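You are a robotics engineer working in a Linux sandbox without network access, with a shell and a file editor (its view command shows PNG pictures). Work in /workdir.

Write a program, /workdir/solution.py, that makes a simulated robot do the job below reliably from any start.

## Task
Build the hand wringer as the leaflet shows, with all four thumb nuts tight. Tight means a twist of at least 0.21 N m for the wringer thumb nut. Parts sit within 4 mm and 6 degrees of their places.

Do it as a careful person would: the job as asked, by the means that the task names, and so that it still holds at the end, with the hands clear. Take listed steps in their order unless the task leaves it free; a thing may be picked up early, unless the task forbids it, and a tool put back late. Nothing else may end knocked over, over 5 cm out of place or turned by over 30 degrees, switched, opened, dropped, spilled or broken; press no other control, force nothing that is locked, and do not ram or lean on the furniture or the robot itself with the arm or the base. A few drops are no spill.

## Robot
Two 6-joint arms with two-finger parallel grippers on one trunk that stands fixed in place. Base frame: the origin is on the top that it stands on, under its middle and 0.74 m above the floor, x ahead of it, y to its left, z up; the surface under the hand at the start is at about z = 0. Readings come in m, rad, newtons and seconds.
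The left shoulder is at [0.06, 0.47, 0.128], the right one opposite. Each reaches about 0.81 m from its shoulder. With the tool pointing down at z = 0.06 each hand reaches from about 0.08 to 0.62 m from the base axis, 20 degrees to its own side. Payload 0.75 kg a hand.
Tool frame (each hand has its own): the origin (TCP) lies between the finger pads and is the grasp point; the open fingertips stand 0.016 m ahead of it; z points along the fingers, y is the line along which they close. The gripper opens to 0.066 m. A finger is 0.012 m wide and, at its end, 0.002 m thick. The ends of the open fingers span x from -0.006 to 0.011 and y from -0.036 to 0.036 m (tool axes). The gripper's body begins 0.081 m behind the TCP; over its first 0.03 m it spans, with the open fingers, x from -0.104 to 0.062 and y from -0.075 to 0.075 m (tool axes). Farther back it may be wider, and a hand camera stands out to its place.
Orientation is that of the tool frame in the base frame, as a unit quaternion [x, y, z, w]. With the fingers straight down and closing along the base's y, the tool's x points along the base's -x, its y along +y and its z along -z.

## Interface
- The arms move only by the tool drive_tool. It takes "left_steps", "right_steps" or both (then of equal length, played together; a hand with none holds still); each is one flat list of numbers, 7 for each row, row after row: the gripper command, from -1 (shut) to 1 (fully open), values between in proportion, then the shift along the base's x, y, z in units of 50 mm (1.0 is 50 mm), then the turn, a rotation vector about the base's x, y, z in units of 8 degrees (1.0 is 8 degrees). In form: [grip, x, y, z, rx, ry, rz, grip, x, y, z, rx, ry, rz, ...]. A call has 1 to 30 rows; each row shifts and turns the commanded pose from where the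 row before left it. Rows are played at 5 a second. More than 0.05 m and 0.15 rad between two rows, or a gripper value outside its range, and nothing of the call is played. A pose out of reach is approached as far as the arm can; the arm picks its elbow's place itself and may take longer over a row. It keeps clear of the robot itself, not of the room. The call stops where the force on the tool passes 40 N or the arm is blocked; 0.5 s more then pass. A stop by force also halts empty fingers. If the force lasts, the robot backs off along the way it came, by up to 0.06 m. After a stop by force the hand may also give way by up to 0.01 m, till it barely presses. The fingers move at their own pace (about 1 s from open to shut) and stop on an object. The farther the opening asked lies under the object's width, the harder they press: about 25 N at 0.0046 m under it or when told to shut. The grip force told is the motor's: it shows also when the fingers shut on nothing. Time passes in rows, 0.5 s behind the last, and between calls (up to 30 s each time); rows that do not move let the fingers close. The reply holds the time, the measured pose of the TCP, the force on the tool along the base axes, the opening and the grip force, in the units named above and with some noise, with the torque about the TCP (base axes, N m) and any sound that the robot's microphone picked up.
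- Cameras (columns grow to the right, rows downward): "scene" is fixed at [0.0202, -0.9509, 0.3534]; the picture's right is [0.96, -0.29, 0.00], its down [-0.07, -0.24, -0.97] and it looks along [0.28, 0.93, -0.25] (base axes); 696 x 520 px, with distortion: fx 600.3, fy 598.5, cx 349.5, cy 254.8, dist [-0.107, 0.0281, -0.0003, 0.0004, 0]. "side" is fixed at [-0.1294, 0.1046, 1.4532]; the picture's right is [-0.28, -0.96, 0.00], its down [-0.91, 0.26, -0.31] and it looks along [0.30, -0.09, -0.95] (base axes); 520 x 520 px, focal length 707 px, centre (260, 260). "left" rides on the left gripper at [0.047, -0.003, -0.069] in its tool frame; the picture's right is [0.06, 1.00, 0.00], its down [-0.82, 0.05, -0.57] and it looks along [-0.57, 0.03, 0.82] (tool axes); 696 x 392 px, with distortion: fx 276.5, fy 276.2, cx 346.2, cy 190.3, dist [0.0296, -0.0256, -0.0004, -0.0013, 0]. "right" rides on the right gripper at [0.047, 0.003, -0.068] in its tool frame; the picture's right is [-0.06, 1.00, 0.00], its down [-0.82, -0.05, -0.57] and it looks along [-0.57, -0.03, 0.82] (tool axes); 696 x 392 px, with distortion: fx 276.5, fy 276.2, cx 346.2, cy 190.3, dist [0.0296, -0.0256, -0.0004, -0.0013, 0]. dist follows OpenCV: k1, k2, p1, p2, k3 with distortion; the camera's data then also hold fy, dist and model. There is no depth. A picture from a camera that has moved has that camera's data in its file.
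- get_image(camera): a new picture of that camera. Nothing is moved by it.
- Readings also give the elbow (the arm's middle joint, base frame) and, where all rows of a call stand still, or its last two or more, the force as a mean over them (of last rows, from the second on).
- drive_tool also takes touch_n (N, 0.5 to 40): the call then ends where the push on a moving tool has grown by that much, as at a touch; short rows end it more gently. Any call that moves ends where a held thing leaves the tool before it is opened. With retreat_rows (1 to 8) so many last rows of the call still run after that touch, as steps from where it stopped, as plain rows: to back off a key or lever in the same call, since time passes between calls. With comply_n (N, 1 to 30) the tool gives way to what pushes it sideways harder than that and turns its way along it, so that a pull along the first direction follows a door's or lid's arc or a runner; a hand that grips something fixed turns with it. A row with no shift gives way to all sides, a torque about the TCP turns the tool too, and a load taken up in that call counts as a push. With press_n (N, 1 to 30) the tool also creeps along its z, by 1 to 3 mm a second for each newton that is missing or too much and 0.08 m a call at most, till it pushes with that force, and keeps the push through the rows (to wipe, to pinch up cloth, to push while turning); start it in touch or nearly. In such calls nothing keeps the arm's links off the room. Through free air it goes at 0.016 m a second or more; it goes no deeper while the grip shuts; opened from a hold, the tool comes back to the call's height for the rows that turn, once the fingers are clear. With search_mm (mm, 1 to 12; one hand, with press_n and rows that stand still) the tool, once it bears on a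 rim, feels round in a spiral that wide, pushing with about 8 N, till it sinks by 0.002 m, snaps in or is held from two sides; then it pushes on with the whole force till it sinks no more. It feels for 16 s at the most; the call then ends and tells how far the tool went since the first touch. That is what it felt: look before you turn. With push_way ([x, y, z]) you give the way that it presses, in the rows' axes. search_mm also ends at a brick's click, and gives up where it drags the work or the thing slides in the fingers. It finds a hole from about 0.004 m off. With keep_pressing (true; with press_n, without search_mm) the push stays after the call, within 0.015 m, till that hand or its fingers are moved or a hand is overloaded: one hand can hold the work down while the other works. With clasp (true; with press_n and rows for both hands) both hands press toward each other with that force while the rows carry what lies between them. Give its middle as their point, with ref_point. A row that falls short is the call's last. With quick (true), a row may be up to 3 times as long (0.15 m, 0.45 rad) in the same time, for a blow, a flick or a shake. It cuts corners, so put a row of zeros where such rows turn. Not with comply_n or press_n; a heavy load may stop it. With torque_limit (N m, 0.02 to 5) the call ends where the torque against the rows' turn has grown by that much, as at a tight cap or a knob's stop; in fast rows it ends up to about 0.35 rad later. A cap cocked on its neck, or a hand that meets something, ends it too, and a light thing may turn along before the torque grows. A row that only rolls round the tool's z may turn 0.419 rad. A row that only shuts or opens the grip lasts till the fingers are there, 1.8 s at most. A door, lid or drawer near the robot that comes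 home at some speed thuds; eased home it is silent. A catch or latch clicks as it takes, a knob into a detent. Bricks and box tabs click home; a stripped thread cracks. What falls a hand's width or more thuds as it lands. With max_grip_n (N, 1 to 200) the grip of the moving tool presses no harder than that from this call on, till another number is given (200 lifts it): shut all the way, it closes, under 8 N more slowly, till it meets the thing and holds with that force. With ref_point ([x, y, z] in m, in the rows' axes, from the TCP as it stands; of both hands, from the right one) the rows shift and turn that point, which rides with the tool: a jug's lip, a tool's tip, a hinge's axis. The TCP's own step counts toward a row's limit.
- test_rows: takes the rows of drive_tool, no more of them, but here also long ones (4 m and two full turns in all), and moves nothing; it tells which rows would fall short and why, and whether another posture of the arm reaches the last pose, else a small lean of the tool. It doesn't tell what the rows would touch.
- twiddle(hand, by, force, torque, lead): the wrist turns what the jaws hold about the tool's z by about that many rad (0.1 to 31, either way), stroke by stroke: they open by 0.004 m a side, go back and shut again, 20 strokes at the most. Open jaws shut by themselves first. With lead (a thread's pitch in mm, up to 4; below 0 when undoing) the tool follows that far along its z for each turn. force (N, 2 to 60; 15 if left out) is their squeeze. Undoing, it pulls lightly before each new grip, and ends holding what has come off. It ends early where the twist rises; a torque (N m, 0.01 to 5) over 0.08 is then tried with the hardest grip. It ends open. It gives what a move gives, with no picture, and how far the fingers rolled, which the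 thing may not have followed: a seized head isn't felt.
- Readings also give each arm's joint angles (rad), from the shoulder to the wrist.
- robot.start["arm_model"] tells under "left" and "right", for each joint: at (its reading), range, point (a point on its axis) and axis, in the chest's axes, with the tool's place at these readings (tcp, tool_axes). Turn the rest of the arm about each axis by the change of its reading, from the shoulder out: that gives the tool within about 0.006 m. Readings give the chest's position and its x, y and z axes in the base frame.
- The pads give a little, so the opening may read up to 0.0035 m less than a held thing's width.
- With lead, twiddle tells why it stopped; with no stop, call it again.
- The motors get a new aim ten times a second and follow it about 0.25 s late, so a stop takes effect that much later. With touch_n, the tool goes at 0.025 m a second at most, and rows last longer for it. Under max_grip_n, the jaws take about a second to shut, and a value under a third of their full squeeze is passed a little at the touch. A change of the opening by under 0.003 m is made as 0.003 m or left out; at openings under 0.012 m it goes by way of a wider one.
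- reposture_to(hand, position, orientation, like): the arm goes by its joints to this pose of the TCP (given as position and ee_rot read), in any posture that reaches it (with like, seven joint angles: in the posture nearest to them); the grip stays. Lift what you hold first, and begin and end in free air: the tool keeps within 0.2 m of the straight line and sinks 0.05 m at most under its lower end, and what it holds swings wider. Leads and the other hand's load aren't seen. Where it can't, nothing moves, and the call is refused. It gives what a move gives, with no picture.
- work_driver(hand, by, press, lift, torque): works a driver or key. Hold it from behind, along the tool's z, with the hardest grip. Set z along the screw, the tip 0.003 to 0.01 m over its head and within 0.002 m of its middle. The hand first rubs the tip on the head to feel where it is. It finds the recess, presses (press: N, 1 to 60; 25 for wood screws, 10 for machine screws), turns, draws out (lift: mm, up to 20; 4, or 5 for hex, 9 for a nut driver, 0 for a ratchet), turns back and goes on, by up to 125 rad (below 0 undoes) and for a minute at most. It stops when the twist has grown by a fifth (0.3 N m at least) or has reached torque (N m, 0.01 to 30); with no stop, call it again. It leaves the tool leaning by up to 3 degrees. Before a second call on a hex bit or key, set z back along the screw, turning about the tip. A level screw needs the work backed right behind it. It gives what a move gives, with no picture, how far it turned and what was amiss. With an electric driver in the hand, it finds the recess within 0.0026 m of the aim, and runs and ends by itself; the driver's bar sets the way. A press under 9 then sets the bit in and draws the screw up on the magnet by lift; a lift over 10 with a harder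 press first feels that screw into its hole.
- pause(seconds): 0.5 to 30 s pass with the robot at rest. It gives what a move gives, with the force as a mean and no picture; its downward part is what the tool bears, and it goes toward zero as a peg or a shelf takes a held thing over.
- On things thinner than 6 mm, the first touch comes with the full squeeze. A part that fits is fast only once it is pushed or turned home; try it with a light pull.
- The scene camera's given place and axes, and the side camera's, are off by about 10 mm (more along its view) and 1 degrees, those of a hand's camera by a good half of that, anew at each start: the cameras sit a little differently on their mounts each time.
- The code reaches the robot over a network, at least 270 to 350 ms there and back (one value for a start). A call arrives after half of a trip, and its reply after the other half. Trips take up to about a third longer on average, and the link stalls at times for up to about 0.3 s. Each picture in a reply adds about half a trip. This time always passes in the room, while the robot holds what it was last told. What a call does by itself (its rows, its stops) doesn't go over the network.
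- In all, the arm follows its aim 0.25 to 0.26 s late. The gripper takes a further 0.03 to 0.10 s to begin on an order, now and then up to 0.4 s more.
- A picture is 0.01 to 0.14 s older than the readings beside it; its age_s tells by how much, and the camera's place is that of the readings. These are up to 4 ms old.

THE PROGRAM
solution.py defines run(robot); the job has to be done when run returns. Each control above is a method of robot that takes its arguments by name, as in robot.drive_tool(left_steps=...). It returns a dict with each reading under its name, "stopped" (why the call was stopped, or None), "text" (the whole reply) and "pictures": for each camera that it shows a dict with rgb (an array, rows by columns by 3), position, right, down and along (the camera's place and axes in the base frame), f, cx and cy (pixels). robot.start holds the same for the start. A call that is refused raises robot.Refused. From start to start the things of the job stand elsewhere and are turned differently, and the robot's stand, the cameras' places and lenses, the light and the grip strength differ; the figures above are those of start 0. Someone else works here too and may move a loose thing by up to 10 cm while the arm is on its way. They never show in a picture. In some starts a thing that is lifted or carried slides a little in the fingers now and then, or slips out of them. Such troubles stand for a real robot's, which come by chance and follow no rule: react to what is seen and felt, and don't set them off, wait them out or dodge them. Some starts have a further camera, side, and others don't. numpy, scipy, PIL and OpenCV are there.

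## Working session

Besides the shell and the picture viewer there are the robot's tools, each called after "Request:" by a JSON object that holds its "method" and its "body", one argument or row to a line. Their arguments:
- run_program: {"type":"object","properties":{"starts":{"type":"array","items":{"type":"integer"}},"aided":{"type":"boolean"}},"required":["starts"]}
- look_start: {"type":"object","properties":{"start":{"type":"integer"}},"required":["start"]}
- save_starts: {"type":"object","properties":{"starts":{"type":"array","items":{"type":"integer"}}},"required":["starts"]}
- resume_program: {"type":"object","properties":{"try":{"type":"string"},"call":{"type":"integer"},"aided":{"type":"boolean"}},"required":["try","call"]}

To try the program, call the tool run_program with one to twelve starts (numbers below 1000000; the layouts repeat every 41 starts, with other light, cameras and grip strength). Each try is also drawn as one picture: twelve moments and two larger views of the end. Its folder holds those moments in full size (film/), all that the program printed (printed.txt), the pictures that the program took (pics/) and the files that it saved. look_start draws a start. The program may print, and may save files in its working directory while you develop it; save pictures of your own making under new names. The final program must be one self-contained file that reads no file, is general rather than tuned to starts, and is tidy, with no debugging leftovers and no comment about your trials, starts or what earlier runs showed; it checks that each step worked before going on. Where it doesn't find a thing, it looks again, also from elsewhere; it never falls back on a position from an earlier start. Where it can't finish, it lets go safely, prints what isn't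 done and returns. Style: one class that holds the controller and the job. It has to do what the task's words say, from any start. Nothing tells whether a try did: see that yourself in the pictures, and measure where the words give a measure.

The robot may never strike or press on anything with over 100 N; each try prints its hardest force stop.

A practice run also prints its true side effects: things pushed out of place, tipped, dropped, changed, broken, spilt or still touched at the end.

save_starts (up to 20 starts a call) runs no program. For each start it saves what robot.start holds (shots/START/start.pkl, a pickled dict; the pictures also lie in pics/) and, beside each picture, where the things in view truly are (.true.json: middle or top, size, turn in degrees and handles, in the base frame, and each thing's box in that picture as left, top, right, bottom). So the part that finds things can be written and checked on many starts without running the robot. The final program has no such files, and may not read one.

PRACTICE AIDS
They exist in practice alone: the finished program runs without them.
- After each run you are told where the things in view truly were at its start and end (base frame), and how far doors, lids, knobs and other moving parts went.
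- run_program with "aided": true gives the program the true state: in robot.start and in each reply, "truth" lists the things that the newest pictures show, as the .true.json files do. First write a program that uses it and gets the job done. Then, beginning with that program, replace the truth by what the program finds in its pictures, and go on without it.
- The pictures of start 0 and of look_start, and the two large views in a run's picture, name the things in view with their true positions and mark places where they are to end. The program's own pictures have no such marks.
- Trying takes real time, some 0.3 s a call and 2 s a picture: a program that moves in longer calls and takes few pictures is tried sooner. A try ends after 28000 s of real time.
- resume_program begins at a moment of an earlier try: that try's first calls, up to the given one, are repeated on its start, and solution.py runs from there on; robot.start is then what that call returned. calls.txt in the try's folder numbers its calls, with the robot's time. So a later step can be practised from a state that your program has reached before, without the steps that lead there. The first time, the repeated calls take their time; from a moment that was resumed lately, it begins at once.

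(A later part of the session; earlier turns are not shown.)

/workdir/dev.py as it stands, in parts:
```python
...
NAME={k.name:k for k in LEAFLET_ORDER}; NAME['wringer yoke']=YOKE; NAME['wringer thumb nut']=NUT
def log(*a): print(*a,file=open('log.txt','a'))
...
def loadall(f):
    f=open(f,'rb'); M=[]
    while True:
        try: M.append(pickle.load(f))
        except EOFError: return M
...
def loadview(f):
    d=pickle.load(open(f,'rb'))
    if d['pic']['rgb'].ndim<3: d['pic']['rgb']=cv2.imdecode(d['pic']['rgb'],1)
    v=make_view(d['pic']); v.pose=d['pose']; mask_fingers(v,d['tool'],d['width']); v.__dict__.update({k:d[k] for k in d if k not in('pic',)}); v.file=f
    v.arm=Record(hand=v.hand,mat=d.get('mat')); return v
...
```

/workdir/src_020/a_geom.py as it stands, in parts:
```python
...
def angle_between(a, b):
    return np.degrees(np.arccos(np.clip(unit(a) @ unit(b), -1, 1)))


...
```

```bash
cd /workdir; cat > b3.py <<'E'
import re,glob,numpy as np,collections
R=collections.defaultdict(list)
for f in glob.glob('runs/022_start*/log.txt'):
    for l in open(f):
        if not l.startswith('EXP'): continue
        m=re.match(r'EXP f([\d.]+) r(\d) w([\d.]+) ff([\d.]+) off (\S+) (\S+) e0 \[(.*?)\]',l)
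        if not m: continue
        st=re.findall(r'hand (\S+) all (\S+) true (\S+) t(\d+)',l)
        sl=re.search(r'slid \[(.*?)\] \[(.*?)\]',l)
        e0=np.array(m[7].split(),float)
        tr=float(st[0][2]); t=int(st[0][3])
        sw=abs(float(sl[2].split()[1]))
        R[(float(m[1]),int(m[2]))].append((np.hypot(*e0[:2]),m[5]=='0' and m[6]=='0',len(st)==2,tr,t,sw,float(st[-1][2]),float(m[4]),float(m[3])))
for k in sorted(R):
    a=np.array(R[k],float); c=a[:,1]>0
    print(k,'n',len(a),'centre ok %.2f (%d)'%(a[c,2].mean(),c.sum()),'off ok %.2f'%a[~c,2].mean(),'swing>5 %.2f'%(a[:,5]>5).mean(),'depth34 err>4 %.2f'%(a[a[:,2]>0,6]>4).mean(),'ff %.1f w %.1f'%(a[:,7].mean(),a[:,8].mean()))
E
python b3.py; cat solution.py | head -70
```

```text
(1.0, 1) n 23 centre ok 0.90 (10) off ok 0.85 swing>5 0.09 depth34 err>4 0.15 ff 2.7 w 16.6
(1.2, 0) n 8 centre ok 0.80 (5) off ok 1.00 swing>5 0.12 depth34 err>4 0.00 ff 2.0 w 16.7
(2.0, 0) n 23 centre ok 0.92 (12) off ok 0.82 swing>5 0.22 depth34 err>4 0.10 ff 2.5 w 16.8
(2.0, 1) n 26 centre ok 0.80 (10) off ok 0.56 swing>5 0.35 depth34 err>4 0.24 ff 2.9 w 16.8
(3.0, 0) n 35 centre ok 1.00 (14) off ok 0.81 swing>5 0.03 depth34 err>4 0.16 ff 3.2 w 16.6
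(5.0, 0) n 42 centre ok 0.79 (14) off ok 0.71 swing>5 0.02 depth34 err>4 0.19 ff 5.3 w 16.6
import sys; sys.path.insert(0,'/workdir')
from dev import *
def trial(w,f,relax,k):
    BUFFER.squeeze=5.0 if relax else f
    place=BUFFER.places[k]
    if not w.loose(BUFFER): w.survey([BUFFER])
    goals=list(islice(w.goals_for(BUFFER,place),1))
    plan=w.choose(w.loose(BUFFER),goals)
    if plan.cost==np.inf: return
    w.pick(plan); arm=plan.arm
    room,grasp=w.room(),Record(pose=inverse(arm.held.pose),width=arm.width+2*MM); goal=goals[0]
    cost,index=make_approach(arm,room,goal,[grasp],2.5*MM).best_with(0)
    if cost==np.inf: return
    place=goal.poses[index]; way=goal.way
    if relax: w.set_opening(arm,0,max_grip_n=f); w.set_opening(arm,0)
    target=w.line_up(arm,place,way); over=shifted(target,way[-1]); first=arm.held.pose
    for i,(a,b) in enumerate([(0,0),(0,0),(1,0),(0,1),(-1,0),(0,-1)]):
        T=w.tool_for(arm,over); off=(a*T[:3,1]+b*unit(np.cross(T[:3,1],Z)))*MM
        if i:
            w.lift_off(arm,over,np.array([4*MM*Z])); w.check_grip(arm)
            if gap_between(first,arm.held.pose)[0]>5*MM or gap_between(first,arm.held.pose)[1]>12: break
            w.settle(arm,w.tool_for(arm,shifted(over,off)),8*MM*Z)
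        e0=step_between(over,w.tool(arm)@arm.held.pose)[:3]; res=[]; h0=arm.held.pose
        for depth in (16,34):
            P=shifted(over,off-depth*MM*Z); w.bring(arm,P,TOUCH_PACE if depth==16 else 5*MM,trust=0); hz=w.heights(arm,P).mean(); w.check_grip(arm)
            T=[t for t in w.truth if NAME.get(t['name']) is BUFFER and t['centre'][2]>.1]
            res.append('hand %.1f all %.1f true %s t%s'%(hz*1e3,w.heights(arm,P).mean()*1e3,T and round(T[0]['centre'][2]*1e3-P[2,3]*1e3,1),T and T[0]['tilt']))
            if hz>6.5*MM or w.heights(arm,P).mean()>7*MM: break
        log('EXP f%.1f r%d w%.1f ff%.1f off %d %d e0'%(f,relax,arm.width*1e3,w.last[arm.hand+'_finger_force'],a,b),mm(e0),'|',' | '.join(res),'| slid',st6(h0,arm.held.pose))
    w.lift_off(arm,over,np.array([12*MM*Z]))
def run(robot):
    try:
        w=Dev(robot); w.until=900; w.limit=12
        w.calibrate_hands(); w.attempt(w.survey,LEAFLET_ORDER)
        plans=[(2,0),(1.2,0),(3,0),(2,1),(5,0),(1,1)]; s=int(abs(robot.start['left_force'][0])*1000+robot.start['pictures']['scene']['position'][0]*1e5)%6
        for j in range(3):
            f,relax=plans[(s+j)%6]
            w.attempt(trial,w,f,relax,(2,3,1)[j])
        w.attempt(w.stand_clear,w.arms[0])
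    except Exception: log(traceback.format_exc())
```

```bash
cd /workdir; cat sheet.py zoom.py show.sh; cat src/e_fingers.py; python lx.py 021_31 'grip v.*|entered|lowered|entry|inplace|STATE rubber|SETBACK|plan rubber' 400 | sed -n '/STATE rubber/,$p' | head -80
```

```text
# sheet.py run first last [cols] [scale]: views with fits drawn
from dev import *
import sys
def sheet(run,ns,scale=1.0):
    F=loadall(f'runs/{run}/fits.pkl'); ims=[]
    for n in ns:
        v=loadview(f'runs/{run}/view{n:03d}.pkl'); it=[]; txt=f'{run[4:]} v{n} {v.hand[0]}'
        for m,l,name,P in F:
            if m==n:
                S=STATION if name=='station' else NAME[name].shape
                it.append((visible_edges(v,S,P).pixels,(255,0,255) if name=='station' else (0,255,0))); txt+=' '+l
        im=draw(v,it,1.5)[:,150:-150]; im=cv2.resize(im,None,fx=scale/1.5,fy=scale/1.5,interpolation=cv2.INTER_AREA); cv2.putText(im,txt,(3,14),0,.45,(0,255,255),1); ims.append(im)
    return ims
if __name__=='__main__':
    ims=[]; scale=1.0
    for a in sys.argv[1:]:
        if a.startswith('x'): scale=float(a[1:]); continue
        run,l=a.split(':'); ns=[]
        for p in l.split(','): ns+=list(range(int(p.split('-')[0]),int(p.split('-')[-1])+1))
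        ims+=sheet(run if 'start' in run else run.replace('_','_start'),ns,scale)
    cv2.imwrite('/tmp/o.png',tile(ims,min(len(ims),int(2000//ims[0].shape[1]))))
# zoom.py half scale run:views ... : crops round the fitted thing, raw and with fit
from dev import *
import sys
half,sc=int(sys.argv[1]),float(sys.argv[2]); ims=[]
for a in sys.argv[3:]:
    run,l=a.split(':'); run=run.replace('_','_start'); F=loadall(f'runs/{run}/fits.pkl'); ns=[]
    for p in l.split(','): ns+=list(range(int(p.split('-')[0]),int(p.split('-')[-1])+1))
    for n in ns:
        v=loadview(f'runs/{run}/view{n:03d}.pkl'); fs=[f for f in F if f[0]==n]; f0=([f for f in fs if f[2]!='station']+[None])[0]
        c=project(v,f0[3][:3,3] if f0 else carry(v.tool,PAD)).round().astype(int)
        M=np.array([[sc,0,-(c[0]-half)*sc],[0,sc,-(c[1]-half)*sc]],float)
        im=cv2.warpAffine(np.clip(v.rgb,0,255).astype(np.uint8)[...,::-1],M,(int(2*half*sc),)*2,flags=cv2.INTER_CUBIC)
        for m,lab,name,P in fs:
            S=STATION if name=='station' else NAME[name].shape
            for p in visible_edges(v,S,P).pixels: cv2.circle(im,tuple((M@np.r_[p,1]).round().astype(int)),1,(255,0,255) if name=='station' else (0,255,0),-1)
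        cv2.putText(im,f'{run[9:]} v{n}{v.hand[0]} '+' '.join(f[1] for f in fs),(3,14),0,.45,(0,255,255),1); ims.append(im)
cv2.imwrite('/tmp/o.png',tile(ims,min(len(ims),int(2000//ims[0].shape[1]))))
#!/bin/bash
# show.sh 021_31 from to [all]
d=runs/${1/_/_start}
awk "/STATE $2/{f=1} /STATE $3 /{f=0} f" $d/log.txt | grep -vE "${4:-^     |examine}" | sed 's/share [0-9.]* //; s/  */ /g' | cut -c1-${W:-120}
# ---------------------------------------------------------------- the fingers in the hand's own camera

FINGER_OUTLINE = np.array([(16.2, 18.0, -20), (9.7, 0, 16), (-0.7, 0, 16), (-13.6, 3.5, -20)]) * MM


def finger_outlines(width):
    return [(FINGER_OUTLINE + Y * width / 2) * (1, side, 1) for side in (-1, 1)]


def mask_fingers(view, tool, width):
    mask = np.zeros(view.framed.shape, np.uint8)
    for outline in finger_outlines(width):
        outer, near, far, inner = project(view, carry(tool, outline))
        outer, inner = near + 900 * unit(outer - near), far + 900 * unit(inner - far)
        cv2.fillPoly(mask, [np.round([outer, near, far, inner, outer + inner - far]).astype(np.int32)], 1)
    view.usable = view.framed & (cv2.dilate(mask, np.ones((7, 7))) == 0)
    view.mount, view.width = inverse(tool) @ view.pose, width


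def find_camera_mount(views, stated, width):
    """Where the camera truly sits on the tool, from the fingers' outline in the mean of several pictures."""
    view = Record(**{**vars(views[0]), 'pose': stated, 'usable': views[0].framed,
                     'rgb': sum(each.rgb for each in views) / len(views)})
    points, along = [], []
    for side, outline in zip((-1, 1), finger_outlines(width)):
        for start, end, count in zip(outline, outline[1:], (16, 8, 16)):
            points.append(start + (end - start) * np.linspace(0.1, 0.9, count)[:, None])
            along.append(np.tile(unit(end - start) * side, (count, 1)))
    fingers = Record(points=np.concatenate(points), along=np.concatenate(along), boxes=[], cylinders=[], mouths=[], spacing=2 * MM)
    edges = visible_edges(view, fingers, frame())
    shade = np.log(cv2.GaussianBlur(view.rgb.sum(2), (0, 0), 1.5) + 20)
    best = (-1, None)
    for depth in range(-30, 31, 2):
        shifts = np.array([(a, b, depth) for a in range(-16, 17) for b in range(-18, 19)]) * MM @ stated[:3, :3].T
        pixels = project(view, edges.points + shifts[:, None])
        steps = sample(shade, pixels + 3 * edges.normals) - sample(shade, pixels - 3 * edges.normals)
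        scores = abs(np.clip(steps, -1, 1).mean(1))
        best = max(best, (scores.max(), tuple(shifts[scores.argmax()])))
    fit = fit_pose(view, fingers, frame(best[1]), firmness(10, 0.3), believed=frame())
    return inverse(fit.pose) @ stated


STATE rubber0 call 284 t 700 cpu 83
 plan rubber buffer left cost 2.58 [204.3 -234.3 18.7] up [-0. 0. 1.] lean 45 w18 cpu 2.2
 examine v77 rubber buffer True 0.88 [0.1 1.3 -0.] [-0. -0. 0.]
 grip v78l 0.83 share 0.81 [-0.1 0.1 0.7] [0.1 -0. 0.1] T[-4.2 -0.7 1.5] t0
 grip v79l 0.83 share 0.81 [-0.2 -0. 0.3] [0.2 -0.1 0.2] T[-0. -3.7 -0.9] t1
 aim v79 [-0.6 0.2 0.3] [-0.3 -0.1 -0.1] lean 45 off [-8.4 -12.5 -4.5]
 entry [-0. -0. 1.5] [-0.1 0.2 -0.]
 grip v80l 0.71 share 0.75 [0.1 0. -0.1] [-0.2 -0.3 -0.2] T[-0.7 -3.8 -0.9] t0
 grip v81l 0.74 share 0.75 [0.1 0. -0.2] [-0.1 -0.1 -0.1] T[-0.1 -3.6 -0.7] t0
 entered True [0.2 0.6 -2.] [0.4 0.1 0.2] calls 4
 lowered True [0.4 0.4 0.7] [0.1 0.1 0.2]
 inplace v82 True 0.80 share 0.60 [0.6 -0.1 0.7] [-0. -0.5 0.] T[0.6 -3.2 0.2] t0
STATE rubber1 call 312 t 771 cpu 86
 plan rubber buffer right cost 2.18 [390.2 -410.2 18.7] up [0. -0. 1.] lean 45 w18 cpu 1.3
 examine v83 rubber buffer True 0.77 [-2.3 -2.3 -0.1] [-0. 0. -0.]
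 examine v83 rubber buffer True 0.59 [-4.4 0.4 1.2] [9.3 -1.7 9.7]
 grip v84r 0.88 share 0.83 [-0.5 0.2 2.7] [-0. 0.4 -0.] T[-4.6 0.9 3.1] t1
 grip v85r 0.84 share 0.83 [-0.1 -0.1 0.2] [0.1 -0. 0.1] T[-2. -1.6 3.7] t1
 aim v85 [0.3 -1.4 0.3] [0. 0.1 -0.] lean 44 off [5.7 14.2 -1.]
 entry [0.3 -1. 0.4] [-0.1 -0.3 0.2]
 grip v86r 0.68 share 0.73 [0. -0.1 -0.1] [0.2 -1. 0.2] T[-1. -1.3 3.9] t1
 grip v87r 0.62 share 0.74 same T[-1.9 -0.9 3.2] t0
 entered True [0.3 -0. 0.1] [0. 0.4 0.] calls 4
 lowered True [0.5 -0.2 -1.4] [-0. 0.3 -0.1]
 inplace v89 True 0.72 share 0.67 [-0.9 -0.6 0.3] [-0. 0.4 -0.] T[-1.5 -2.3 0.2] t0
STATE rubber2 call 341 t 831 cpu 90
 plan rubber buffer right cost 0.74 [518.5 -370.2 18.7] up [0. -0. 1.] lean 15 w18 cpu 0.8
 examine v90 rubber buffer True 0.79 [-2.1 -2.5 0.] [-0. 0. -0.]
 examine v90 rubber buffer True 0.68 [4.7 -2.7 -1.9] [-8.8 1.4 -7.6]
 grip v91r 0.81 share 0.81 [-1.5 0.1 4.] [-0.8 0. -0.2] T[-5.7 -1.9 4.4] t1
 grip v92r 0.81 share 0.81 [0. 0. 0.1] [0.1 -0.2 0.] T[-3.5 -1.3 3.5] t0
 aim v92 [0.8 -0.8 1.7] [0.2 -0.1 0.2] lean 15 off [-13.8 -3. 0.2]
 entry [0.2 -0.9 0.] [0.1 0.2 0.]
 grip v93r 0.78 share 0.72 [0.1 0.1 -0.] [-0.1 0.3 -0.] T[-3.1 -1.4 4.2] t1
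 grip v94r 0.71 share 0.74 [0.6 -0. -1.3] [-0.4 -2.8 -0.] T[-3.4 -1.7 2.2] t3
 entered True [-0.9 -0.1 -1.2] [-1.2 2.3 0.2] calls 4
 lowered True [-0.1 0. -0.] [0.1 -0.5 0.2]
 inplace v95 True 0.73 share 0.49 [-0.6 0.3 0.4] [-0. 0.1 -0.] T[-3.4 -2.4 0.2] t0
STATE rubber3 call 368 t 891 cpu 92
 plan rubber buffer right cost 3.54 [505.2 -450.5 8.] up [1. -0. -0.01] lean 44 w18 cpu 0.1
 examine v96 rubber buffer True 0.67 [-1.1 -0.3 1.4] [-6.4 1. -2.]
 SETBACK the rubber buffer lies otherwise than it seemed
 plan rubber buffer right cost 3.30 [504.1 -450.7 9.4] up [0.99 -0. 0.1] lean 39 w18 cpu 0.1
 examine v97 rubber buffer True 0.58 [0.9 -6.2 -1.] [9.1 -1.5 2.4]
 SETBACK the rubber buffer lies otherwise than it seemed
 plan rubber buffer right cost 3.48 [505.1 -456.9 8.4] up [1. -0. -0.06] lean 42 w18 cpu 0.2
 examine v98 rubber buffer True 0.52 [1. 10.5 0.8] [-9.6 1.3 1.4]
 grip v99r 0.68 share 0.74 [-1.6 0. 11.1] [0.5 14.7 0.5] T[-5.8 0.9 6.] t90
 grip v100r 0.65 share 0.93 [-0. -0.1 -0.1] [0. -0.6 0.] T[-4.6 0.3 4.] t171
 aim v100 [-0.2 -1.2 -1.4] [0.1 0.4 0.3] lean 31 off [-0.8 2.8 1.7]
 entry [0. 0.2 -0.9] [0.1 0. 0.]
 grip v101r 0.73 share 0.82 [0.1 0.1 -0.2] [-1. 0.2 -0.6] T[-3.9 0.2 4.6] t174
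 grip v102r 0.75 share 0.74 [0.3 0. -1.9] [0.2 -1.6 0.1] T[-4.1 0.4 3.9] t177
 grip v103r 0.76 share 0.81 [-0.2 -0.1 -0.1] [0.4 -1. 0.2] T[-4. -0.2 4.1] t177
 grip v104r 0.61 share 0.67 [-0.1 -0. 0.] [-0.2 0.9 -0.1] T[-3.4 -0.3 4.8] t177
 grip v105r 0.51 share 0.58 [-3. 0.4 8.9] [0.4 -1.2 0.2] T[-5.2 1.3 19.8] t165
 entered True [-1.5 0.2 -3.8] [1.2 -0.2 0.5] calls 19
 lowered True [-1.1 0.7 29.4] [0.3 -0.7 -0.2]
 inplace v107 False 0.33 share 0.58 [0.2 1.2 0.1] [0.1 -0.1 0.] T[-7.4 3.5 44.2] t141
NOTE notinplace
 SETBACK the rubber buffer has not stayed in its place
 SETBACK there is no rubber buffer to be seen
 SETBACK there is no rubber buffer to be seen
 SETBACK there is no rubber buffer to be seen
 SETBACK there is no rubber buffer to be seen
Traceback (most recent call last):
 File "/workdir/src/y_job.py", line 677, in attempt
 return action(*arguments)
 File "/workdir/src/y_job.py", line 667, in step
 raise Setback(f'there is no {kind.name} to be seen')
vis.Setback: there is no rubber buffer to be seen

During handling of the above exception, another exception occurred:

Traceback (most recent call last):
 File "solution.py", line 6, in run
 w.build(); w.save('end')
 ~~~~~~~^^
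 File "/workdir/src/y_job.py", line 801, in build
 self.assemble()
```

```bash
cd /workdir; ./show.sh 021_36 rubber0 yoke0 | head -70; python zoom.py 70 2.2 021_31:99-107
```

```text
STATE rubber0 call 251 t 614 cpu 82
 plan rubber buffer left cost 2.53 [ 387.8 -128.3 18.7] up [-0. 0. 1.] lean 45 w18 cpu 0.5
 grip v74l 0.83 [0.3 0.8 2.9] [ 0. -1.4 0. ] T[-12.7 4.3 3. ] t1
 grip v75l 0.85 [ 0. -0.1 -0. ] [0.1 0.1 0.1] T[-8. 3.9 -0.9] t2
 aim v75 [-1.3 0.4 -3. ] [ 0.1 -0.3 0.1] lean 46 off [ -7.6 -14.1 -2.5]
 entry [-0.3 -0.2 0.7] [-0.1 0.1 -0.2]
 grip v76l 0.78 [ 1.2 -0. -2.2] [-0. -0.1 -0. ] T[-9.1 2.7 -3.8] t1
 grip v77l 0.72 [ 0. -0.1 -0. ] [ 0.2 -0. 0.2] T[-9.1 3.3 -3.6] t1
 entered True [ 0.4 -0.1 1.2] [-0.1 -0.3 -0. ] calls 4
 lowered True [ 0.6 -0.2 4.5] [-0.5 -0.2 0.1]
 inplace v78 True 0.71 [-0.1 -0.6 0.6] [-0. 0. 0.] T[-10.6 2.8 0.2] t0
STATE rubber1 call 278 t 684 cpu 84
 plan rubber buffer left cost 3.59 [173.8 -35.6 8.7] up [ 1. 0. -0.] lean 45 w18 cpu 0.2
 SETBACK the rubber buffer lies otherwise than it seemed
 plan rubber buffer right cost 3.59 [ 478.4 -196.1 18.7] up [-0. 0. 1.] lean 0 w18 cpu 2.5
 grip v81r 0.77 [-0.2 -0.3 0.3] [-0. 0.1 -0. ] T[-9.4 4.4 1.2] t0
 relay to [243.3 -13.7 18.8] up [0. 0. 1.] lean 0
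 grip v82r 0.77 [-0. 0. 0.2] [ 0.8 -0.1 -0. ] T[-11.4 4.1 0.6] t0
 plan rubber buffer left cost 0.58 [242.3 -12.9 18.7] up [-0. 0. 1.] lean 0 w18 cpu 0.6
 grip v85l 0.71 [-1.8 0.7 2.4] [0.1 1. 0. ] T[-12.3 2.5 3.7] t1
 grip v86l 0.72 [-0. -0. -0.] [ 0. -0.2 -0. ] T[-10.6 3.1 0.6] t1
 aim v86 [ 0.9 -0. -1.6] [-0. -0.2 0.2] lean 1 off [ 11.9 -10.3 1. ]
 entry [ 0.1 -0.3 0.2] [-0.1 -0.2 -0.1]
 grip v87l 0.64 [ 1.3 -0.1 -2. ] [0.4 2.6 0. ] T[-9.1 1.2 -1.5] t2
 grip v88l 0.62 [ 0.1 -0. -0.1] [ 0.3 0.3 -0. ] T[-9.3 1.7 -0.7] t2
 grip v89l 0.48 [-2.6 0.1 -1.7] [-0.1 11.1 0.2] T[-11.2 3.6 1.8] t3
 grip v90l 0.65 [-0.9 -0.1 -6.1] [-0.2 10. 0.2] T[-9.3 1.3 -0.5] t13
 grip v91l 0.71 [-0. -0. -0.2] [-0.6 0.2 0.3] T[-9.4 2. -0.6] t14
 grip v92l 0.55 [-7.5 0. -0.8] [ 0.5 23.9 -0.3] T[-9.9 2.2 -1.4] t48
 grip v93l 0.59 [ 4.5 -0.1 -1.8] [-0.1 2.6 0.1] T[-6.8 -0.8 -0.3] t53
 grip v94l 0.46 [0.1 0.2 0.2] [-0. -0.4 0. ] T[-8.3 -0.5 3.1] t27
 grip v95l 0.52 [ 3.8 -0.2 -11.2] [-0. -4.5 -0. ] T[-1.1 -7.4 2.6] t27
 entered False [-7.7 8.1 3.6] [-3.9 -4. 0.3] calls 28
 lowered False [-7.7 8.1 43.2] [-3.9 -4. 0.3]
 grip v96l 0.48 [-2.2 -0. 1. ] [-0.1 -0.7 0.1] T[-1.4 -6.3 0.6] t31
 aim v96 [ 1.6 -1.3 -0.7] [0.1 0.1 0.1] lean 46 off [ 12.9 -12. 0.1]
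 entry [0.4 0. 0.4] [-0.2 -0. -0.1]
 grip v97l 0.55 [-0.1 -0.4 0.4] [-0.1 1.8 0.1] T[-0.8 -6.8 1.2] t38
 grip v98l 0.49 [ 0.1 -0. 0.3] [ 0.1 0.4 -0.1] T[-0.7 -7.4 0.8] t42
 entered True [ 0.6 0.3 -0.5] [0.2 0.5 0.3] calls 4
 lowered True [ 1.9 -1.1 19.6] [-0.9 -0.9 -0. ]
 inplace v100 False 0.25 [-0.2 -0.6 -0.1] [-0.1 0.1 0. ] T[ 2.4 -17.3 -4.8] t93
NOTE notinplace
 SETBACK the rubber buffer has not stayed in its place
 plan rubber buffer right cost 3.59 [ 415.9 -198.8 18.7] up [0. 0. 1.] lean 0 w18 cpu 2.1
 grip v102r 0.77 [-0.4 -0.3 0.2] [0.1 0.5 0. ] T[-9.1 3.7 0.8] t0
 relay to [243.3 -13.7 18.8] up [0. 0. 1.] lean 1
 grip v103r 0.74 [-0. 0. 0.2] [ 0.8 -0.2 -0. ] T[-10.5 3.7 0.8] t1
 found thumb nut [187.4 15.8 11.6] up [ 0.15 -0.01 0.99]
 plan rubber buffer left cost 0.56 [241.3 -13.2 18.7] up [0. 0. 1.] lean 0 w18 cpu 0.7
 grip v154l 0.75 [-2. 0.8 2.6] [0.1 1.1 0. ] T[-12.4 3.4 3.7] t0
 grip v155l 0.75 [ 0.1 -0. -0.1] [-0.2 0.1 0. ] T[-9.7 3.3 0. ] t1
 aim v155 [-0.6 1. -0.9] [-0.1 -0.1 0.2] lean 0 off [15. 0.4 22.6]
 entry [-0.1 -0.4 0.8] [-0. -0.1 0. ]
 grip v156l 0.62 [ 0.1 -0.4 -0.2] [ 0.6 -0.2 0. ] T[-9.3 2.9 1. ] t1
 grip v157l 0.60 [ 0. -0. -0.1] [0.1 0.1 0. ] T[-9.2 3.1 0.2] t0
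 entered True [ 0.1 -0.2 -1.7] [-0. 0.3 0.1] calls 4
 lowered True [0.3 0.1 0.5] [ 0.1 0. -0.1]
 inplace v158 True 0.77 [-0.9 0.3 0.6] [ 0. 0.1 -0. ] T[-10.7 3.7 0.2] t0
STATE rubber2 call 508 t 1164 cpu 104
 plan rubber buffer right cost 5.96 [177.3 -34.2 8. ] up [1. 0. 0.] lean 0 w18 cpu 1.4
 grip v160r 0.72 [ 0.1 -0.3 0.6] [-0. -2.6 0.4] T[-10.1 4. -0.1] t90
 relay to [ 243.1 -103.7 17.8] up [1. 0. 0.] lean 3
 grip v161r 0.67 same T[-9.5 4.2 -0.9] t93
 plan rubber buffer right cost 2.73 [ 243.4 -102.8 18.4] up [0.99 0. 0.12] lean 46 w18 cpu 0.3
 grip v164r 0.59 [-0. -0.2 -0.1] [-0.3 0.2 0.2] T[-10. 3.4 -0.3] t90
 grip v165r 0.62 [ 1. -0.1 0.6] [ 0. 3.4 -0. ] T[-9.1 4.3 0.1] t6
 aim v165 [ 0. -0.1 -1.4] [ 0. -0. -0.1] lean 41 off [-29.3 27.3 19.8]
 entry [ 0.1 -0.2 0.6] [ 0.3 -0.1 -0.3]
 grip v166r 0.49 [-0.1 0. -0.1] [ 0.5 -0.2 -0.4] T[-9.8 4.6 0.3] t9
```

View /tmp/o.png

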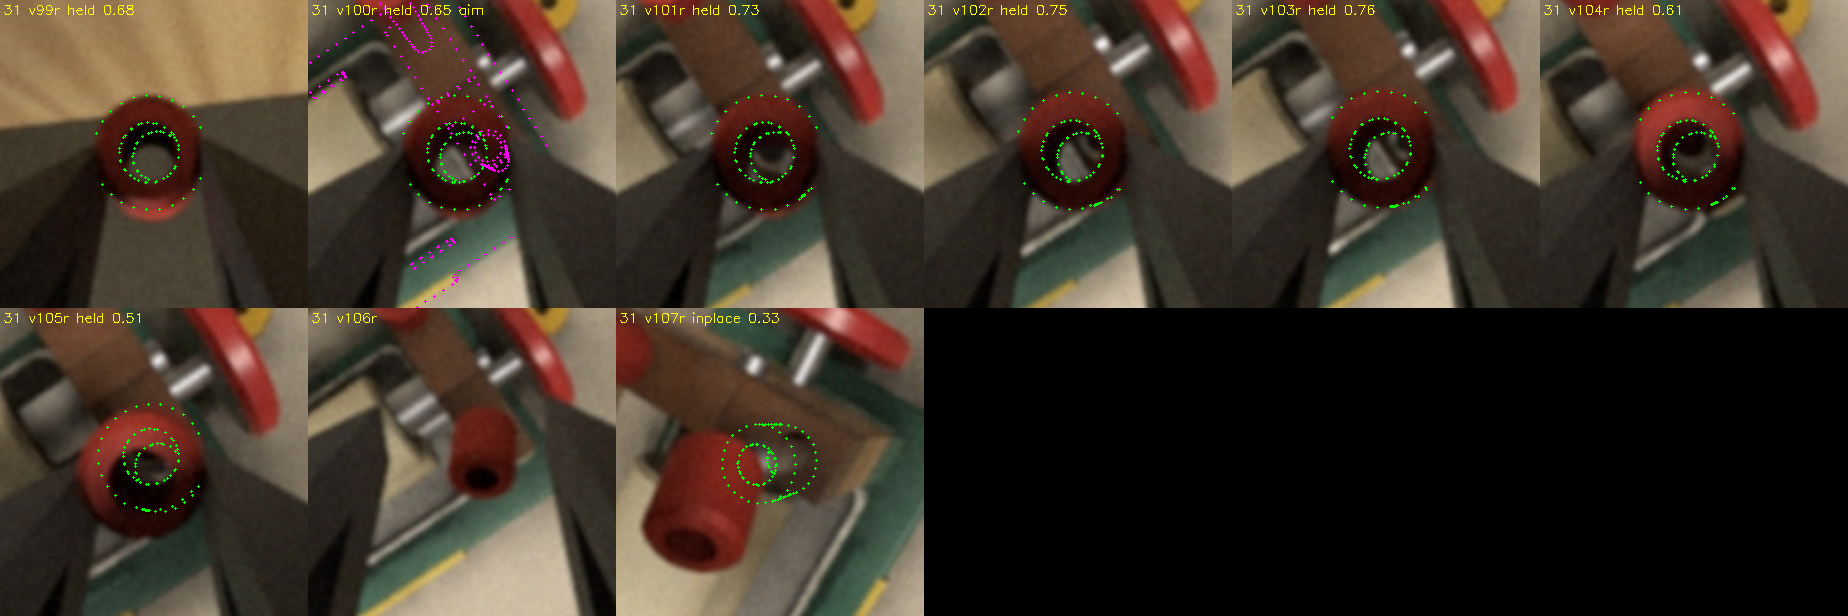

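```bash
cd /workdir; cat vis.py | head -40; cat src/b_shape.py; cat src/j_plan.py
```

```text
import glob
for f in sorted(glob.glob('/workdir/src/[a-y]_*.py')): exec(compile(open(f).read(),f,'exec'))
import pickle,json
from tile import tile
np.set_printoptions(precision=3,suppress=True,linewidth=200)
def draw(view,items,scale=2,gamma=0.8,dim=False):
    im=(255*(view.rgb[...,::-1]/255)**gamma).astype(np.uint8)
    if dim: im[~view.usable]//=2; im[~view.usable,0]+=60
    im=cv2.resize(im,None,fx=scale,fy=scale,interpolation=cv2.INTER_CUBIC)
    for px,col in items:
        for p in px:
            if abs(p).max()<5000: cv2.circle(im,tuple(int(v) for v in ((p+.5)*scale-.5)*16),12,col,-1,cv2.LINE_AA,4)
    return im
def around(v,shape,pose,scale=3,size=160,covers=(),text='',extra=(),dim=False):
    c=project(v,pose[:3,3]); im=draw(v,[(visible_edges(v,shape,pose,covers).pixels,(0,255,0)),*extra],scale,dim=dim)
    x,y=(np.clip(c-size/2,0,np.array(v.usable.shape[::-1])-size)*scale).astype(int); im=im[y:y+int(size*scale),x:x+int(size*scale)].copy()
    cv2.putText(im,text,(3,14),0,.45,(255,255,0),1); return im
def loadlog(run):
    L=pickle.load(open(glob.glob('/workdir/runs/%s/log.pkl'%run)[0],'rb')); out=[]; last=None
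    for e in L:
        if e[0]=='move': last=e[4]
        if e[0]=='pic':
            v=make_view(e[2]['pictures'][e[1]]); v.hand=e[1]; v.read=e[3] if len(e)>3 and e[3] else last; out.append(v)
    return L[0][1],out
def toolpose(r,h): return frame(r[h+'_position'],Rotation.from_quat(r[h+'_ee_rot']).as_matrix())
S5=(1,2,3,4,7,13,18,19,24,25,29,33)
# ---------------------------------------------------------------- shapes made of boxes and cylinders

def inside(shape, points):
    hit = np.zeros(len(points), bool)
    for low, high in shape.boxes:
        hit |= np.all((points > low) & (points < high), axis=1)
    for centre, axis, radius, half in shape.cylinders:
        offset = points - centre
        hit |= (abs(offset[:, axis]) < half) & ((offset ** 2).sum(1) - offset[:, axis] ** 2 < radius ** 2)
    return hit


def make_shape(boxes=(), cylinders=(), mouths=(), rings=(), spacing=3.0):
    """A solid with sample points on its creases; all measures are given in mm.

    A box is (x0, x1, y0, y1, z0, z1) and a cylinder (centre, axis, radius, length). The mouth of a bore along z, and a
    ring that shows on the surface, are (centre, radius).
    """
    shape = Record(boxes=[np.array(b, float).reshape(3, 2).T * MM for b in boxes],
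                   cylinders=[(np.array(c) * MM, a, r * MM, n * MM / 2) for c, a, r, n in cylinders],
                   mouths=[(np.array(c) * MM, r * MM) for c, r in mouths], spacing=spacing * MM)
    eye, samples = np.eye(3), []

    def add_circle(centre, axis, radius, is_hole):
        count = max(16, int(2 * np.pi * radius / shape.spacing * (1.5 if is_hole else 1)))
        angle = (np.arange(count)[:, None] + 0.5) * 2 * np.pi / count
        out = np.cos(angle) * eye[axis - 2] + np.sin(angle) * eye[axis - 1]
        samples.append((centre + radius * out, np.cross(eye[axis], out), out, np.full(count, is_hole)))

    for corners in shape.boxes:
        for axis in range(3):
            length = corners[1, axis] - corners[0, axis]
            count = max(2, int(round(length / shape.spacing)))
            for i, j in np.ndindex(2, 2):
                points = np.empty((count, 3))
                points[:, axis] = corners[0, axis] + length * (np.arange(count) + 0.5) / count
                points[:, axis - 2], points[:, axis - 1] = corners[i, axis - 2], corners[j, axis - 1]
                samples.append((points, np.tile(eye[axis], (count, 1)), np.tile(eye[axis - 1], (count, 1)),
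                                np.zeros(count, bool)))
    for centre, axis, radius, half in shape.cylinders:
        for side in (-1, 1):
            add_circle(centre + side * half * eye[axis], axis, radius, False)
    for centre, radius in (*mouths, *rings):
        add_circle(np.array(centre) * MM, 2, radius * MM, True)
    points, along, across, is_hole = (np.concatenate(part) for part in zip(*samples))
    solid = sum(inside(shape, points + 0.1 * MM * (i * across + j * np.cross(along, across))).astype(int)
                for i in (-1, 1) for j in (-1, 1))
    keep = is_hole | (solid % 2 == 1)
    shape.points, shape.along = points[keep], along[keep]
    shape.low, shape.high, shape.hulls = points.min(0), points.max(0), hull_points(shape)
    shape.corners = np.concatenate(shape.hulls)
    return shape


def joined(shape, others):
    """A shape together with other things, which are shifted but not turned in its frame."""
    others = [(shape, 0 * Z)] + [(each.shape, each.pose[:3, 3]) for each in others]
    return make_shape([(box + offset).T.ravel() / MM for each, offset in others for box in each.boxes],
                      [((centre + offset) / MM, axis, radius / MM, 2 * half / MM)
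                       for each, offset in others for centre, axis, radius, half in each.cylinders], spacing=shape.spacing / MM)


def radius_of(shape):
    return np.linalg.norm(shape.high - shape.low) / 2


def blocked(shape, points, eye, grow=-0.15 * MM):
    """Which sight lines from the points to the eye pass through the shape (all in the shape's frame)."""
    ray = eye - points
    ray = np.where(abs(ray) < 1e-9, 1e-9, ray)
    hit = np.zeros(len(points), bool)
    for low, high in shape.boxes:
        a, b = (low - grow - points) / ray, (high + grow - points) / ray
        hit |= np.maximum(np.minimum(a, b).max(1), 0) < np.minimum(np.maximum(a, b).min(1), 1)
    for centre, axis, radius, half in shape.cylinders:
        offset, flat = points - centre, [axis - 2, axis - 1]
        a, b = (-half - grow - offset[:, axis]) / ray[:, axis], (half + grow - offset[:, axis]) / ray[:, axis]
        square = (ray[:, flat] ** 2).sum(1)
        middle = -(ray[:, flat] * offset[:, flat]).sum(1) / square
        spread = middle ** 2 - ((offset[:, flat] ** 2).sum(1) - (radius + grow) ** 2) / square
        root = np.sqrt(np.maximum(spread, 0))
        enter = np.maximum(np.maximum(np.minimum(a, b), middle - root), 0)
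        hit |= (spread > 0) & (enter < np.minimum(np.minimum(np.maximum(a, b), middle + root), 1))
    for centre, radius in shape.mouths:
        offset, share = (points - centre)[:, :2], (centre[2] - points[:, 2:]) / ray[:, 2:]
        hit &= ~((share[:, 0] > 0.01) & ((offset ** 2).sum(1) < 1.01 * radius ** 2)
                 & (((offset + share * ray[:, :2]) ** 2).sum(1) < 0.9 * radius ** 2))
    return hit


def edge_samples(shape, eye):
    """Creases and cylinder outlines as seen from the eye: points and directions."""
    points, along = [shape.points], [shape.along]
    for centre, axis, radius, half in shape.cylinders:
        direction = np.eye(3)[axis]
        toward = (eye - centre) * (1 - direction)
        cosine = min(1.0, radius / max(np.linalg.norm(toward), 1e-9))
        count = max(2, int(round(2 * half / shape.spacing)))
        line = centre + direction * half * (2 * (np.arange(count)[:, None] + 0.5) / count - 1)
        for side in (-1, 1):
            out = cosine * unit(toward) + side * np.sqrt(1 - cosine ** 2) * np.cross(direction, unit(toward))
            points.append(line + radius * out)
            along.append(np.tile(direction, (count, 1)))
    return np.concatenate(points), np.concatenate(along)


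def distance_to(shape, points):
    """The distance of points from the shape's surface; negative inside."""
    def combined(gaps):
        return np.linalg.norm(np.maximum(gaps, 0), axis=-1) + np.minimum(gaps.max(-1), 0)

    found = [combined(np.maximum(low - points, points - high)) for low, high in shape.boxes]
    for centre, axis, radius, half in shape.cylinders:
        offset = points - centre
        found.append(combined(np.stack([np.hypot(offset[..., axis - 2], offset[..., axis - 1]) - radius,
                                        abs(offset[..., axis]) - half], -1)))
    return np.min(found, axis=0)


def hull_points(shape):
    """For each box and cylinder of a shape, points that span it."""
    angle = np.arange(16)[:, None] * np.pi / 8
    hulls = [np.array([corners[pick, range(3)] for pick in np.ndindex(2, 2, 2)]) for corners in shape.boxes]
    for centre, axis, radius, half in shape.cylinders:
        ring = centre + radius * (np.cos(angle) * np.eye(3)[axis - 2] + np.sin(angle) * np.eye(3)[axis - 1])
        hulls.append(np.r_[ring - half * np.eye(3)[axis], ring + half * np.eye(3)[axis]])
    return hulls


def surface_points(shape, spacing):
    """Points spread over the whole surface of a shape."""
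    def spread(low, high):
        return np.linspace(low, high, int(np.ceil((high - low) / spacing)) + 1)

    found = []
    for low, high in shape.boxes:
        grid = np.stack(np.meshgrid(*map(spread, low, high)), -1).reshape(-1, 3)
        found.append(grid[np.any((grid == low) | (grid == high), axis=1)])
    for centre, axis, radius, half in shape.cylinders:
        rings = [(radius, level) for level in spread(-half, half)]
        for size, level in rings + [(size, end) for size in spread(0, radius)[:-1] for end in (-half, half)]:
            angle = np.linspace(0, 2 * np.pi, int(7 * size / spacing) + 4, endpoint=False)[:, None]
            found.append(centre + np.roll(np.c_[0 * angle + level, size * np.cos(angle), size * np.sin(angle)], axis, 1))
    points = np.concatenate(found)
    return points[distance_to(shape, points) > -0.1 * MM]


# ---------------------------------------------------------------- choosing grasps and places to look from

PICK_BACK, PLACE_BACK, LIFT = 50 * MM, 30 * MM, 35 * MM
PICK_GAP, PLACE_GAP = 6 * MM, 3.5 * MM
NUT_OPENING, NUT_GRIP_DEPTH, STROKE_STEP = 35 * MM, 6.5, 0.135
RELAY_SPOTS = [(x, y, 0) for x in (-0.19, -0.15, -0.11) for y in np.arange(-0.3, 0.16, 0.03)]


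def posture_costs(arm, room, tools, width, way, back, lean, leeway):
    """How awkward tool poses are, along with the way to them and back from them; infinite where out of reach."""
    costs = np.full(len(tools), np.inf)
    index = np.flatnonzero(tools[:, 2, 2] < -np.cos(np.radians(lean)))
    tips = np.array([(x * MM, side * (width / 2 + 4 * MM), 16 * MM) for x in (-3, 11.5) for side in (-1, 1)])
    tips = tips @ tools[index, :3, :3].swapaxes(1, 2) + tools[index, None, :3, 3]
    index, least = index[height_over_ground(room, tips).min(1) > 1 * MM - leeway], -15 * leeway
    joints, spare = readings_for(arm, tools[index])
    index, joints, spare = index[spare > least], joints[spare > least], spare[spare > least]
    tools = tools[index]
    for each in [backed_off(tools, back)] + [shifted(tools, offset) for offset in way]:
        other, other_spare = readings_for(arm, each)
        spare = np.where(abs(other - joints).max(-1, initial=0) < 1.5, np.minimum(spare, other_spare), -1)
    looking_down = -tools[:, 2, :3] @ arm.mount[:3, 2]
    costs[index] = np.where(spare > least, 2.5 * (1 + tools[:, 2, 2]) + 1.0 * (1 - looking_down)
                            + 14 * np.maximum(0.3 - spare, 0) ** 2 + 0.02 * joints[:, 5] ** 2, np.inf)
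    for each in room.shunned:
        is_near = np.linalg.norm(tools[:, :3, 3] - each[:3, 3], axis=1) < 0.03
        costs[index] += 0.8 * is_near * ramp(np.einsum('nij,ij->n', tools[:, :3, :3], each[:3, :3]), 2.6, 2.95)
    return costs


def crowding(room, tool, width, way, back, leeway):
    """How tight it gets for the hand at a pose, on its way there and on its way back; infinite where it would touch."""
    corners = [tool] + [shifted(tool, offset) for offset in way[::-1]]
    path = [tool[None], line_between(tool, backed_off(tool, back), 16 * MM)]
    path, cost = np.concatenate(path + [line_between(a, b, 28 * MM) for a, b in zip(corners, corners[1:])]), 0
    for body, weight, enough in zip(hand_bodies(width), (1.2, 3.0), (5 * MM, 11 * MM)):
        least = enough
        for each in path:
            least = min(least, clearance(room, [body], each))
            if least < 1.2 * MM - leeway:
                return np.inf
        cost += weight * (1 - least / enough) ** 2
    return cost


def cheapest(estimates, cost_of, tries):
    """The least cost and its index, where no cost is under its estimate; options with good estimates are tried first."""
    best = (np.inf, 0)
    for index in np.argsort(estimates)[:tries]:
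        if estimates[index] + 0.1 >= best[0]:
            break
        best = min(best, (cost_of(index), index))
    return best


def make_goal(poses, way, costs=0.0, lean=61, is_source=False, is_final=False):
    """Poses that a part may be taken from or put in, with the way to them and how far the tool may lean there."""
    return Record(poses=poses, way=way, costs=costs, lean=lean, is_final=is_final, approaches={},
                  back=PICK_BACK if is_source else PLACE_BACK, gap=PICK_GAP if is_source else PLACE_GAP)


def make_approach(arm, room, goal, grasps, leeway=0):
    """The ways to bring the hand to a goal: estimates by grasp and pose, and the best free one for a grasp.

    The leeway (m) is taken off the usual margins."""
    tools = goal.poses @ np.array([each.pose for each in grasps])[:, None]
    narrowest = min(each.width for each in grasps) + 2 * goal.gap
    costs = posture_costs(arm, room, tools.reshape(-1, 4, 4), narrowest, goal.way, goal.back, goal.lean, leeway)
    costs = costs.reshape(tools.shape[:2]) + goal.costs

    @cache
    def best_with(g):
        width = grasps[g].width + 2 * goal.gap
        return cheapest(costs[g], lambda k: costs[g, k] + crowding(room, tools[g, k], width, goal.way, goal.back, leeway), 16)

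    return Record(costs=costs, best_with=best_with)


def approach_to(arm, room, goal, kind, leeway=0):
    if arm.hand not in goal.approaches:
        goal.approaches[arm.hand] = make_approach(arm, room, goal, kind.grasps, leeway)
    return goal.approaches[arm.hand]


def ways_to_pick(arm, room, part):
    source = make_goal(part.pose @ part.kind.symmetries, [LIFT * Z], lean=61 + 3 * part.leeway / MM, is_source=True)
    return approach_to(arm, room, source, part.kind, part.leeway)


def plan_transfer(arm, room, part, goal):
    """The best grasp for one hand to take a part to a goal; its cost is infinite if there is none."""
    kind = part.kind
    pick, place = ways_to_pick(arm, room, part), approach_to(arm, room, goal, kind)
    own = np.array([each.cost for each in kind.grasps])

    def cost_of(g):
        picking = pick.best_with(g)[0]
        return picking if picking == np.inf else own[g] + picking + place.best_with(g)[0]

    cost, g = cheapest(own + pick.costs.min(1) + place.costs.min(1), cost_of, 120)
    grasp = kind.symmetries[pick.best_with(g)[1]] @ kind.grasps[g].pose if cost < np.inf else None
    return Record(cost=cost, arm=arm, part=part, grasp=grasp, width=kind.grasps[g].width)


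def picking_cost(arm, room, part):
    pick = ways_to_pick(arm, room, part)
    return cheapest(pick.costs.min(1), lambda g: pick.best_with(g)[0], 120)[0]


def relay_goal(arms, room, kind, station, onward):
    """Poses on the mat from which one of the hands can take a part on to a goal, with what that will cost."""
    spots = carry(station, RELAY_SPOTS)
    low = room.points[room.points[:, 2] < 0.12, :2]
    free = np.array([np.linalg.norm(low - spot[:2], axis=1).min() for spot in spots]) - radius_of(kind.shape)
    appeal, chosen = np.minimum(free, 0.04) - 0.08 * abs(spots[:, 1]), []
    for _ in range(5):
        chosen.append(np.argmax(np.where(free > 8 * MM, appeal, -9)))
        appeal -= 0.03 * np.exp(-np.sum((spots - spots[chosen[-1]]) ** 2, axis=1) / 0.06 ** 2)
    poses = np.array([grounded(station, kind.shape, frame(spots[k], axes)) for k in chosen for axes in kind.rests])
    variants = (poses[:, None] @ kind.symmetries).reshape(-1, 4, 4)
    costs = np.full(len(poses), np.inf)
    for arm in arms:
        place = approach_to(arm, room, onward, kind)
        placing = place.costs.min(1) + [each.cost for each in kind.grasps]
        useful = [g for g in np.argsort(placing)[:150] if placing[g] < np.inf]
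        if onward.is_final:
            useful = list(islice((g for g in useful if place.best_with(g)[0] < np.inf), 40))
            placing[useful] = [place.best_with(g)[0] + kind.grasps[g].cost for g in useful]
        if useful:
            pick = make_approach(arm, room, make_goal(variants, [LIFT * Z], is_source=True), [kind.grasps[g] for g in useful])
            costs = np.minimum(costs, (pick.costs + placing[useful, None]).min(0).reshape(len(poses), -1).min(1))
    costs += np.repeat(np.where(free[chosen] > 8 * MM, 10 * np.maximum(0.04 - free[chosen], 0), np.inf), len(kind.rests))
    costs = np.repeat(costs, len(kind.symmetries))
    return make_goal(variants[costs < np.inf], [25 * MM * Z], costs[costs < np.inf])


LOOKING_AXES = np.array([turn(np.radians(tilt) * yawed(azimuth) @ X) @ yawed(roll) @ np.diag([-1.0, 1, -1])
                         for tilt in (0, 15, 30, 45, 58) for azimuth in range(0, 360 if tilt else 1, 22)
                         for roll in range(0, 360, 30)])


def viewpoints(arm, points, distance, direction):
    """Joint angles from which the hand's camera sees the points past the fingers, the best along the direction first."""
    rays = LOOKING_AXES @ unit(30 * MM * Z - arm.mount[:3, 3])
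    middle = (points.min(0) + points.max(0)) / 2
    tools = frame(middle - distance * rays - LOOKING_AXES @ arm.mount[:3, 3], LOOKING_AXES)
    joints, spare = readings_for(arm, tools)
    on_tool = (points - tools[:, None, :3, 3]) @ LOOKING_AXES
    hidden = 1 - falls_on(arm.window.usable, project(arm.window, on_tool.reshape(-1, 3))).reshape(len(tools), -1).mean(1)
    costs = (12 * np.sum((rays - unit(direction)) ** 2, axis=1) + 5 * hidden + 12 * np.maximum(0.3 - spare, 0) ** 2
             + 0.3 * np.linalg.norm(joints - arm.joints, axis=1))
    return [joints[k] for k in np.argsort(costs) if spare[k] > 0]


def blur_of(view, shape, pose, covers, focus, belief):
    """How unsure (m) a fit in this view leaves the level position of a shape at a focus."""
    edges = visible_edges(view, shape, pose, covers)
    slopes = edge_slopes(view, edges, pose, focus)
    return np.sqrt(np.trace(np.linalg.inv(slopes.T * edges.weights * 0.1 @ slopes + belief)[:2, :2]))


def sighting_poses(arm, tool, station, things, focus):
    """Poses near that of a laden tool, first those from which the camera sees most of the station near a focus."""
    view, scored = Record(**{**vars(arm.window), 'pose': arm.mount}), []
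    mask_fingers(view, frame(), arm.width)
    for x, y, z in product((-0.015, 0, 0.015, 0.03), (-0.05, -0.025, 0, 0.025, 0.05), (0, 0.02)):
        offset = x * unit(tool[:3, 0] * (1, 1, 0)) + y * unit(tool[:3, 1] * (1, 1, 0)) + z * Z
        view.pose = shifted(tool, offset) @ arm.mount
        covers = [*placed_on(shifted(tool, offset), [arm.held]), *things]
        scored.append((blur_of(view, STATION, station, covers, focus, firmness(2, 0.6)) + 0.004 * np.linalg.norm(offset),
                       tuple(offset)))
    return [shifted(tool, np.array(offset)) for _, offset in sorted(scored)]


def turning_stroke(arm, room, nut, leans=(0, 12, -12, 24, -24, 36, -36, 48, -48)):
    """Tool poses that go clockwise round a tight nut's axis, as far as the arm and the yoke's bar allow."""
    best, (fingers, palm) = (-np.inf, []), hand_bodies(NUT_OPENING)
    for lean in np.radians(leans):
        axes = turn(Y * lean) @ np.diag([-1.0, 1, -1])
        depth = (NUT_GRIP_DEPTH - 5.2 * abs(np.sin(lean))) / np.cos(lean)
        grasp = frame((2 * Z - axes @ (4, 0, 16 - depth)) * MM, axes)
        tools = nut @ frame(axes=spun(2, -STROKE_STEP * np.arange(80))) @ grasp
        joints, spare = readings_for(arm, tools)
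        spare, run = np.minimum(spare, readings_for(arm, shifted(tools, LIFT * Z))[1] + 0.1), []
        for index, tool in enumerate(tools):
            if (spare[index] < 0.12 or clearance(room, [palm], tool) < 10 * MM
                    or clearance(room, [fingers], shifted(tool, 3 * MM * Z)) < 3 * MM):
                run = []
                continue
            run = run[-27:] + [index] if run and abs(joints[index] - joints[index - 1]).max() < 0.4 else [index]
            merit = np.log(len(run)) - 0.6 * abs(lean) + min(spare[run].min(), 0.3)
            best = max(best, (merit, tools[run]), key=lambda each: each[0])
    return best[1]


def patch_around(centre, half):
    return np.array([np.add(centre, (x, y, 0)) for x, y in product(np.linspace(-half, half, 5), repeat=2)])
```

```bash
cd /workdir; cat > hb.py <<'E'
"""dataset of held-part views"""
from dev import *
import sys,glob
def dataset(name,runs):
    out=[]
    for d in sorted(sum([glob.glob(f'runs/{r}_start*') for r in runs],[])):
        if not os.path.exists(d+'/fits.pkl'): continue
        for n,l,k,P in loadall(d+'/fits.pkl'):
            if k==name and l.startswith('held'): out.append((d,n))
    return out
def truth_of(v,kind,P):
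    T=[t for t in v.truth or [] if NAME.get(t['name']) is kind]
    if not T: return None
    return min(T,key=lambda t:np.linalg.norm(np.array(t['centre'])-P[:3,3]))
def tilt_of(P): return angle_between(P[:3,2],Z)
if __name__=='__main__':
    D=dataset('rubber buffer',['019','020','021','022']); print(len(D))
    v=loadview(f'{D[0][0]}/view{D[0][1]:03d}.pkl'); print(v.truth[:3])
    print(len(dataset('thumb nut',['019','020','021'])))
E
python hb.py
```

```text
1183
[{'name': 'drip pan', 'centre': [0.425, 0.0, 0.032], 'size': [0.172, 0.085, 0.017], 'yaw': 90.0, 'tilt': 0, 'foot_top_z': [0.023, 0.04]}, {'name': 'drive roller', 'centre': [0.424, -0.014, 0.064], 'size': [0.25, 0.062, 0.062], 'yaw': -90.0, 'tilt': 26, 'foot_top_z': [0.023, 0.106]}, {'name': 'pressure roller', 'centre': [0.424, -0.001, 0.105], 'size': [0.224, 0.04, 0.04], 'yaw': 90.0, 'tilt': 11, 'foot_top_z': [0.082, 0.129]}]
350
```

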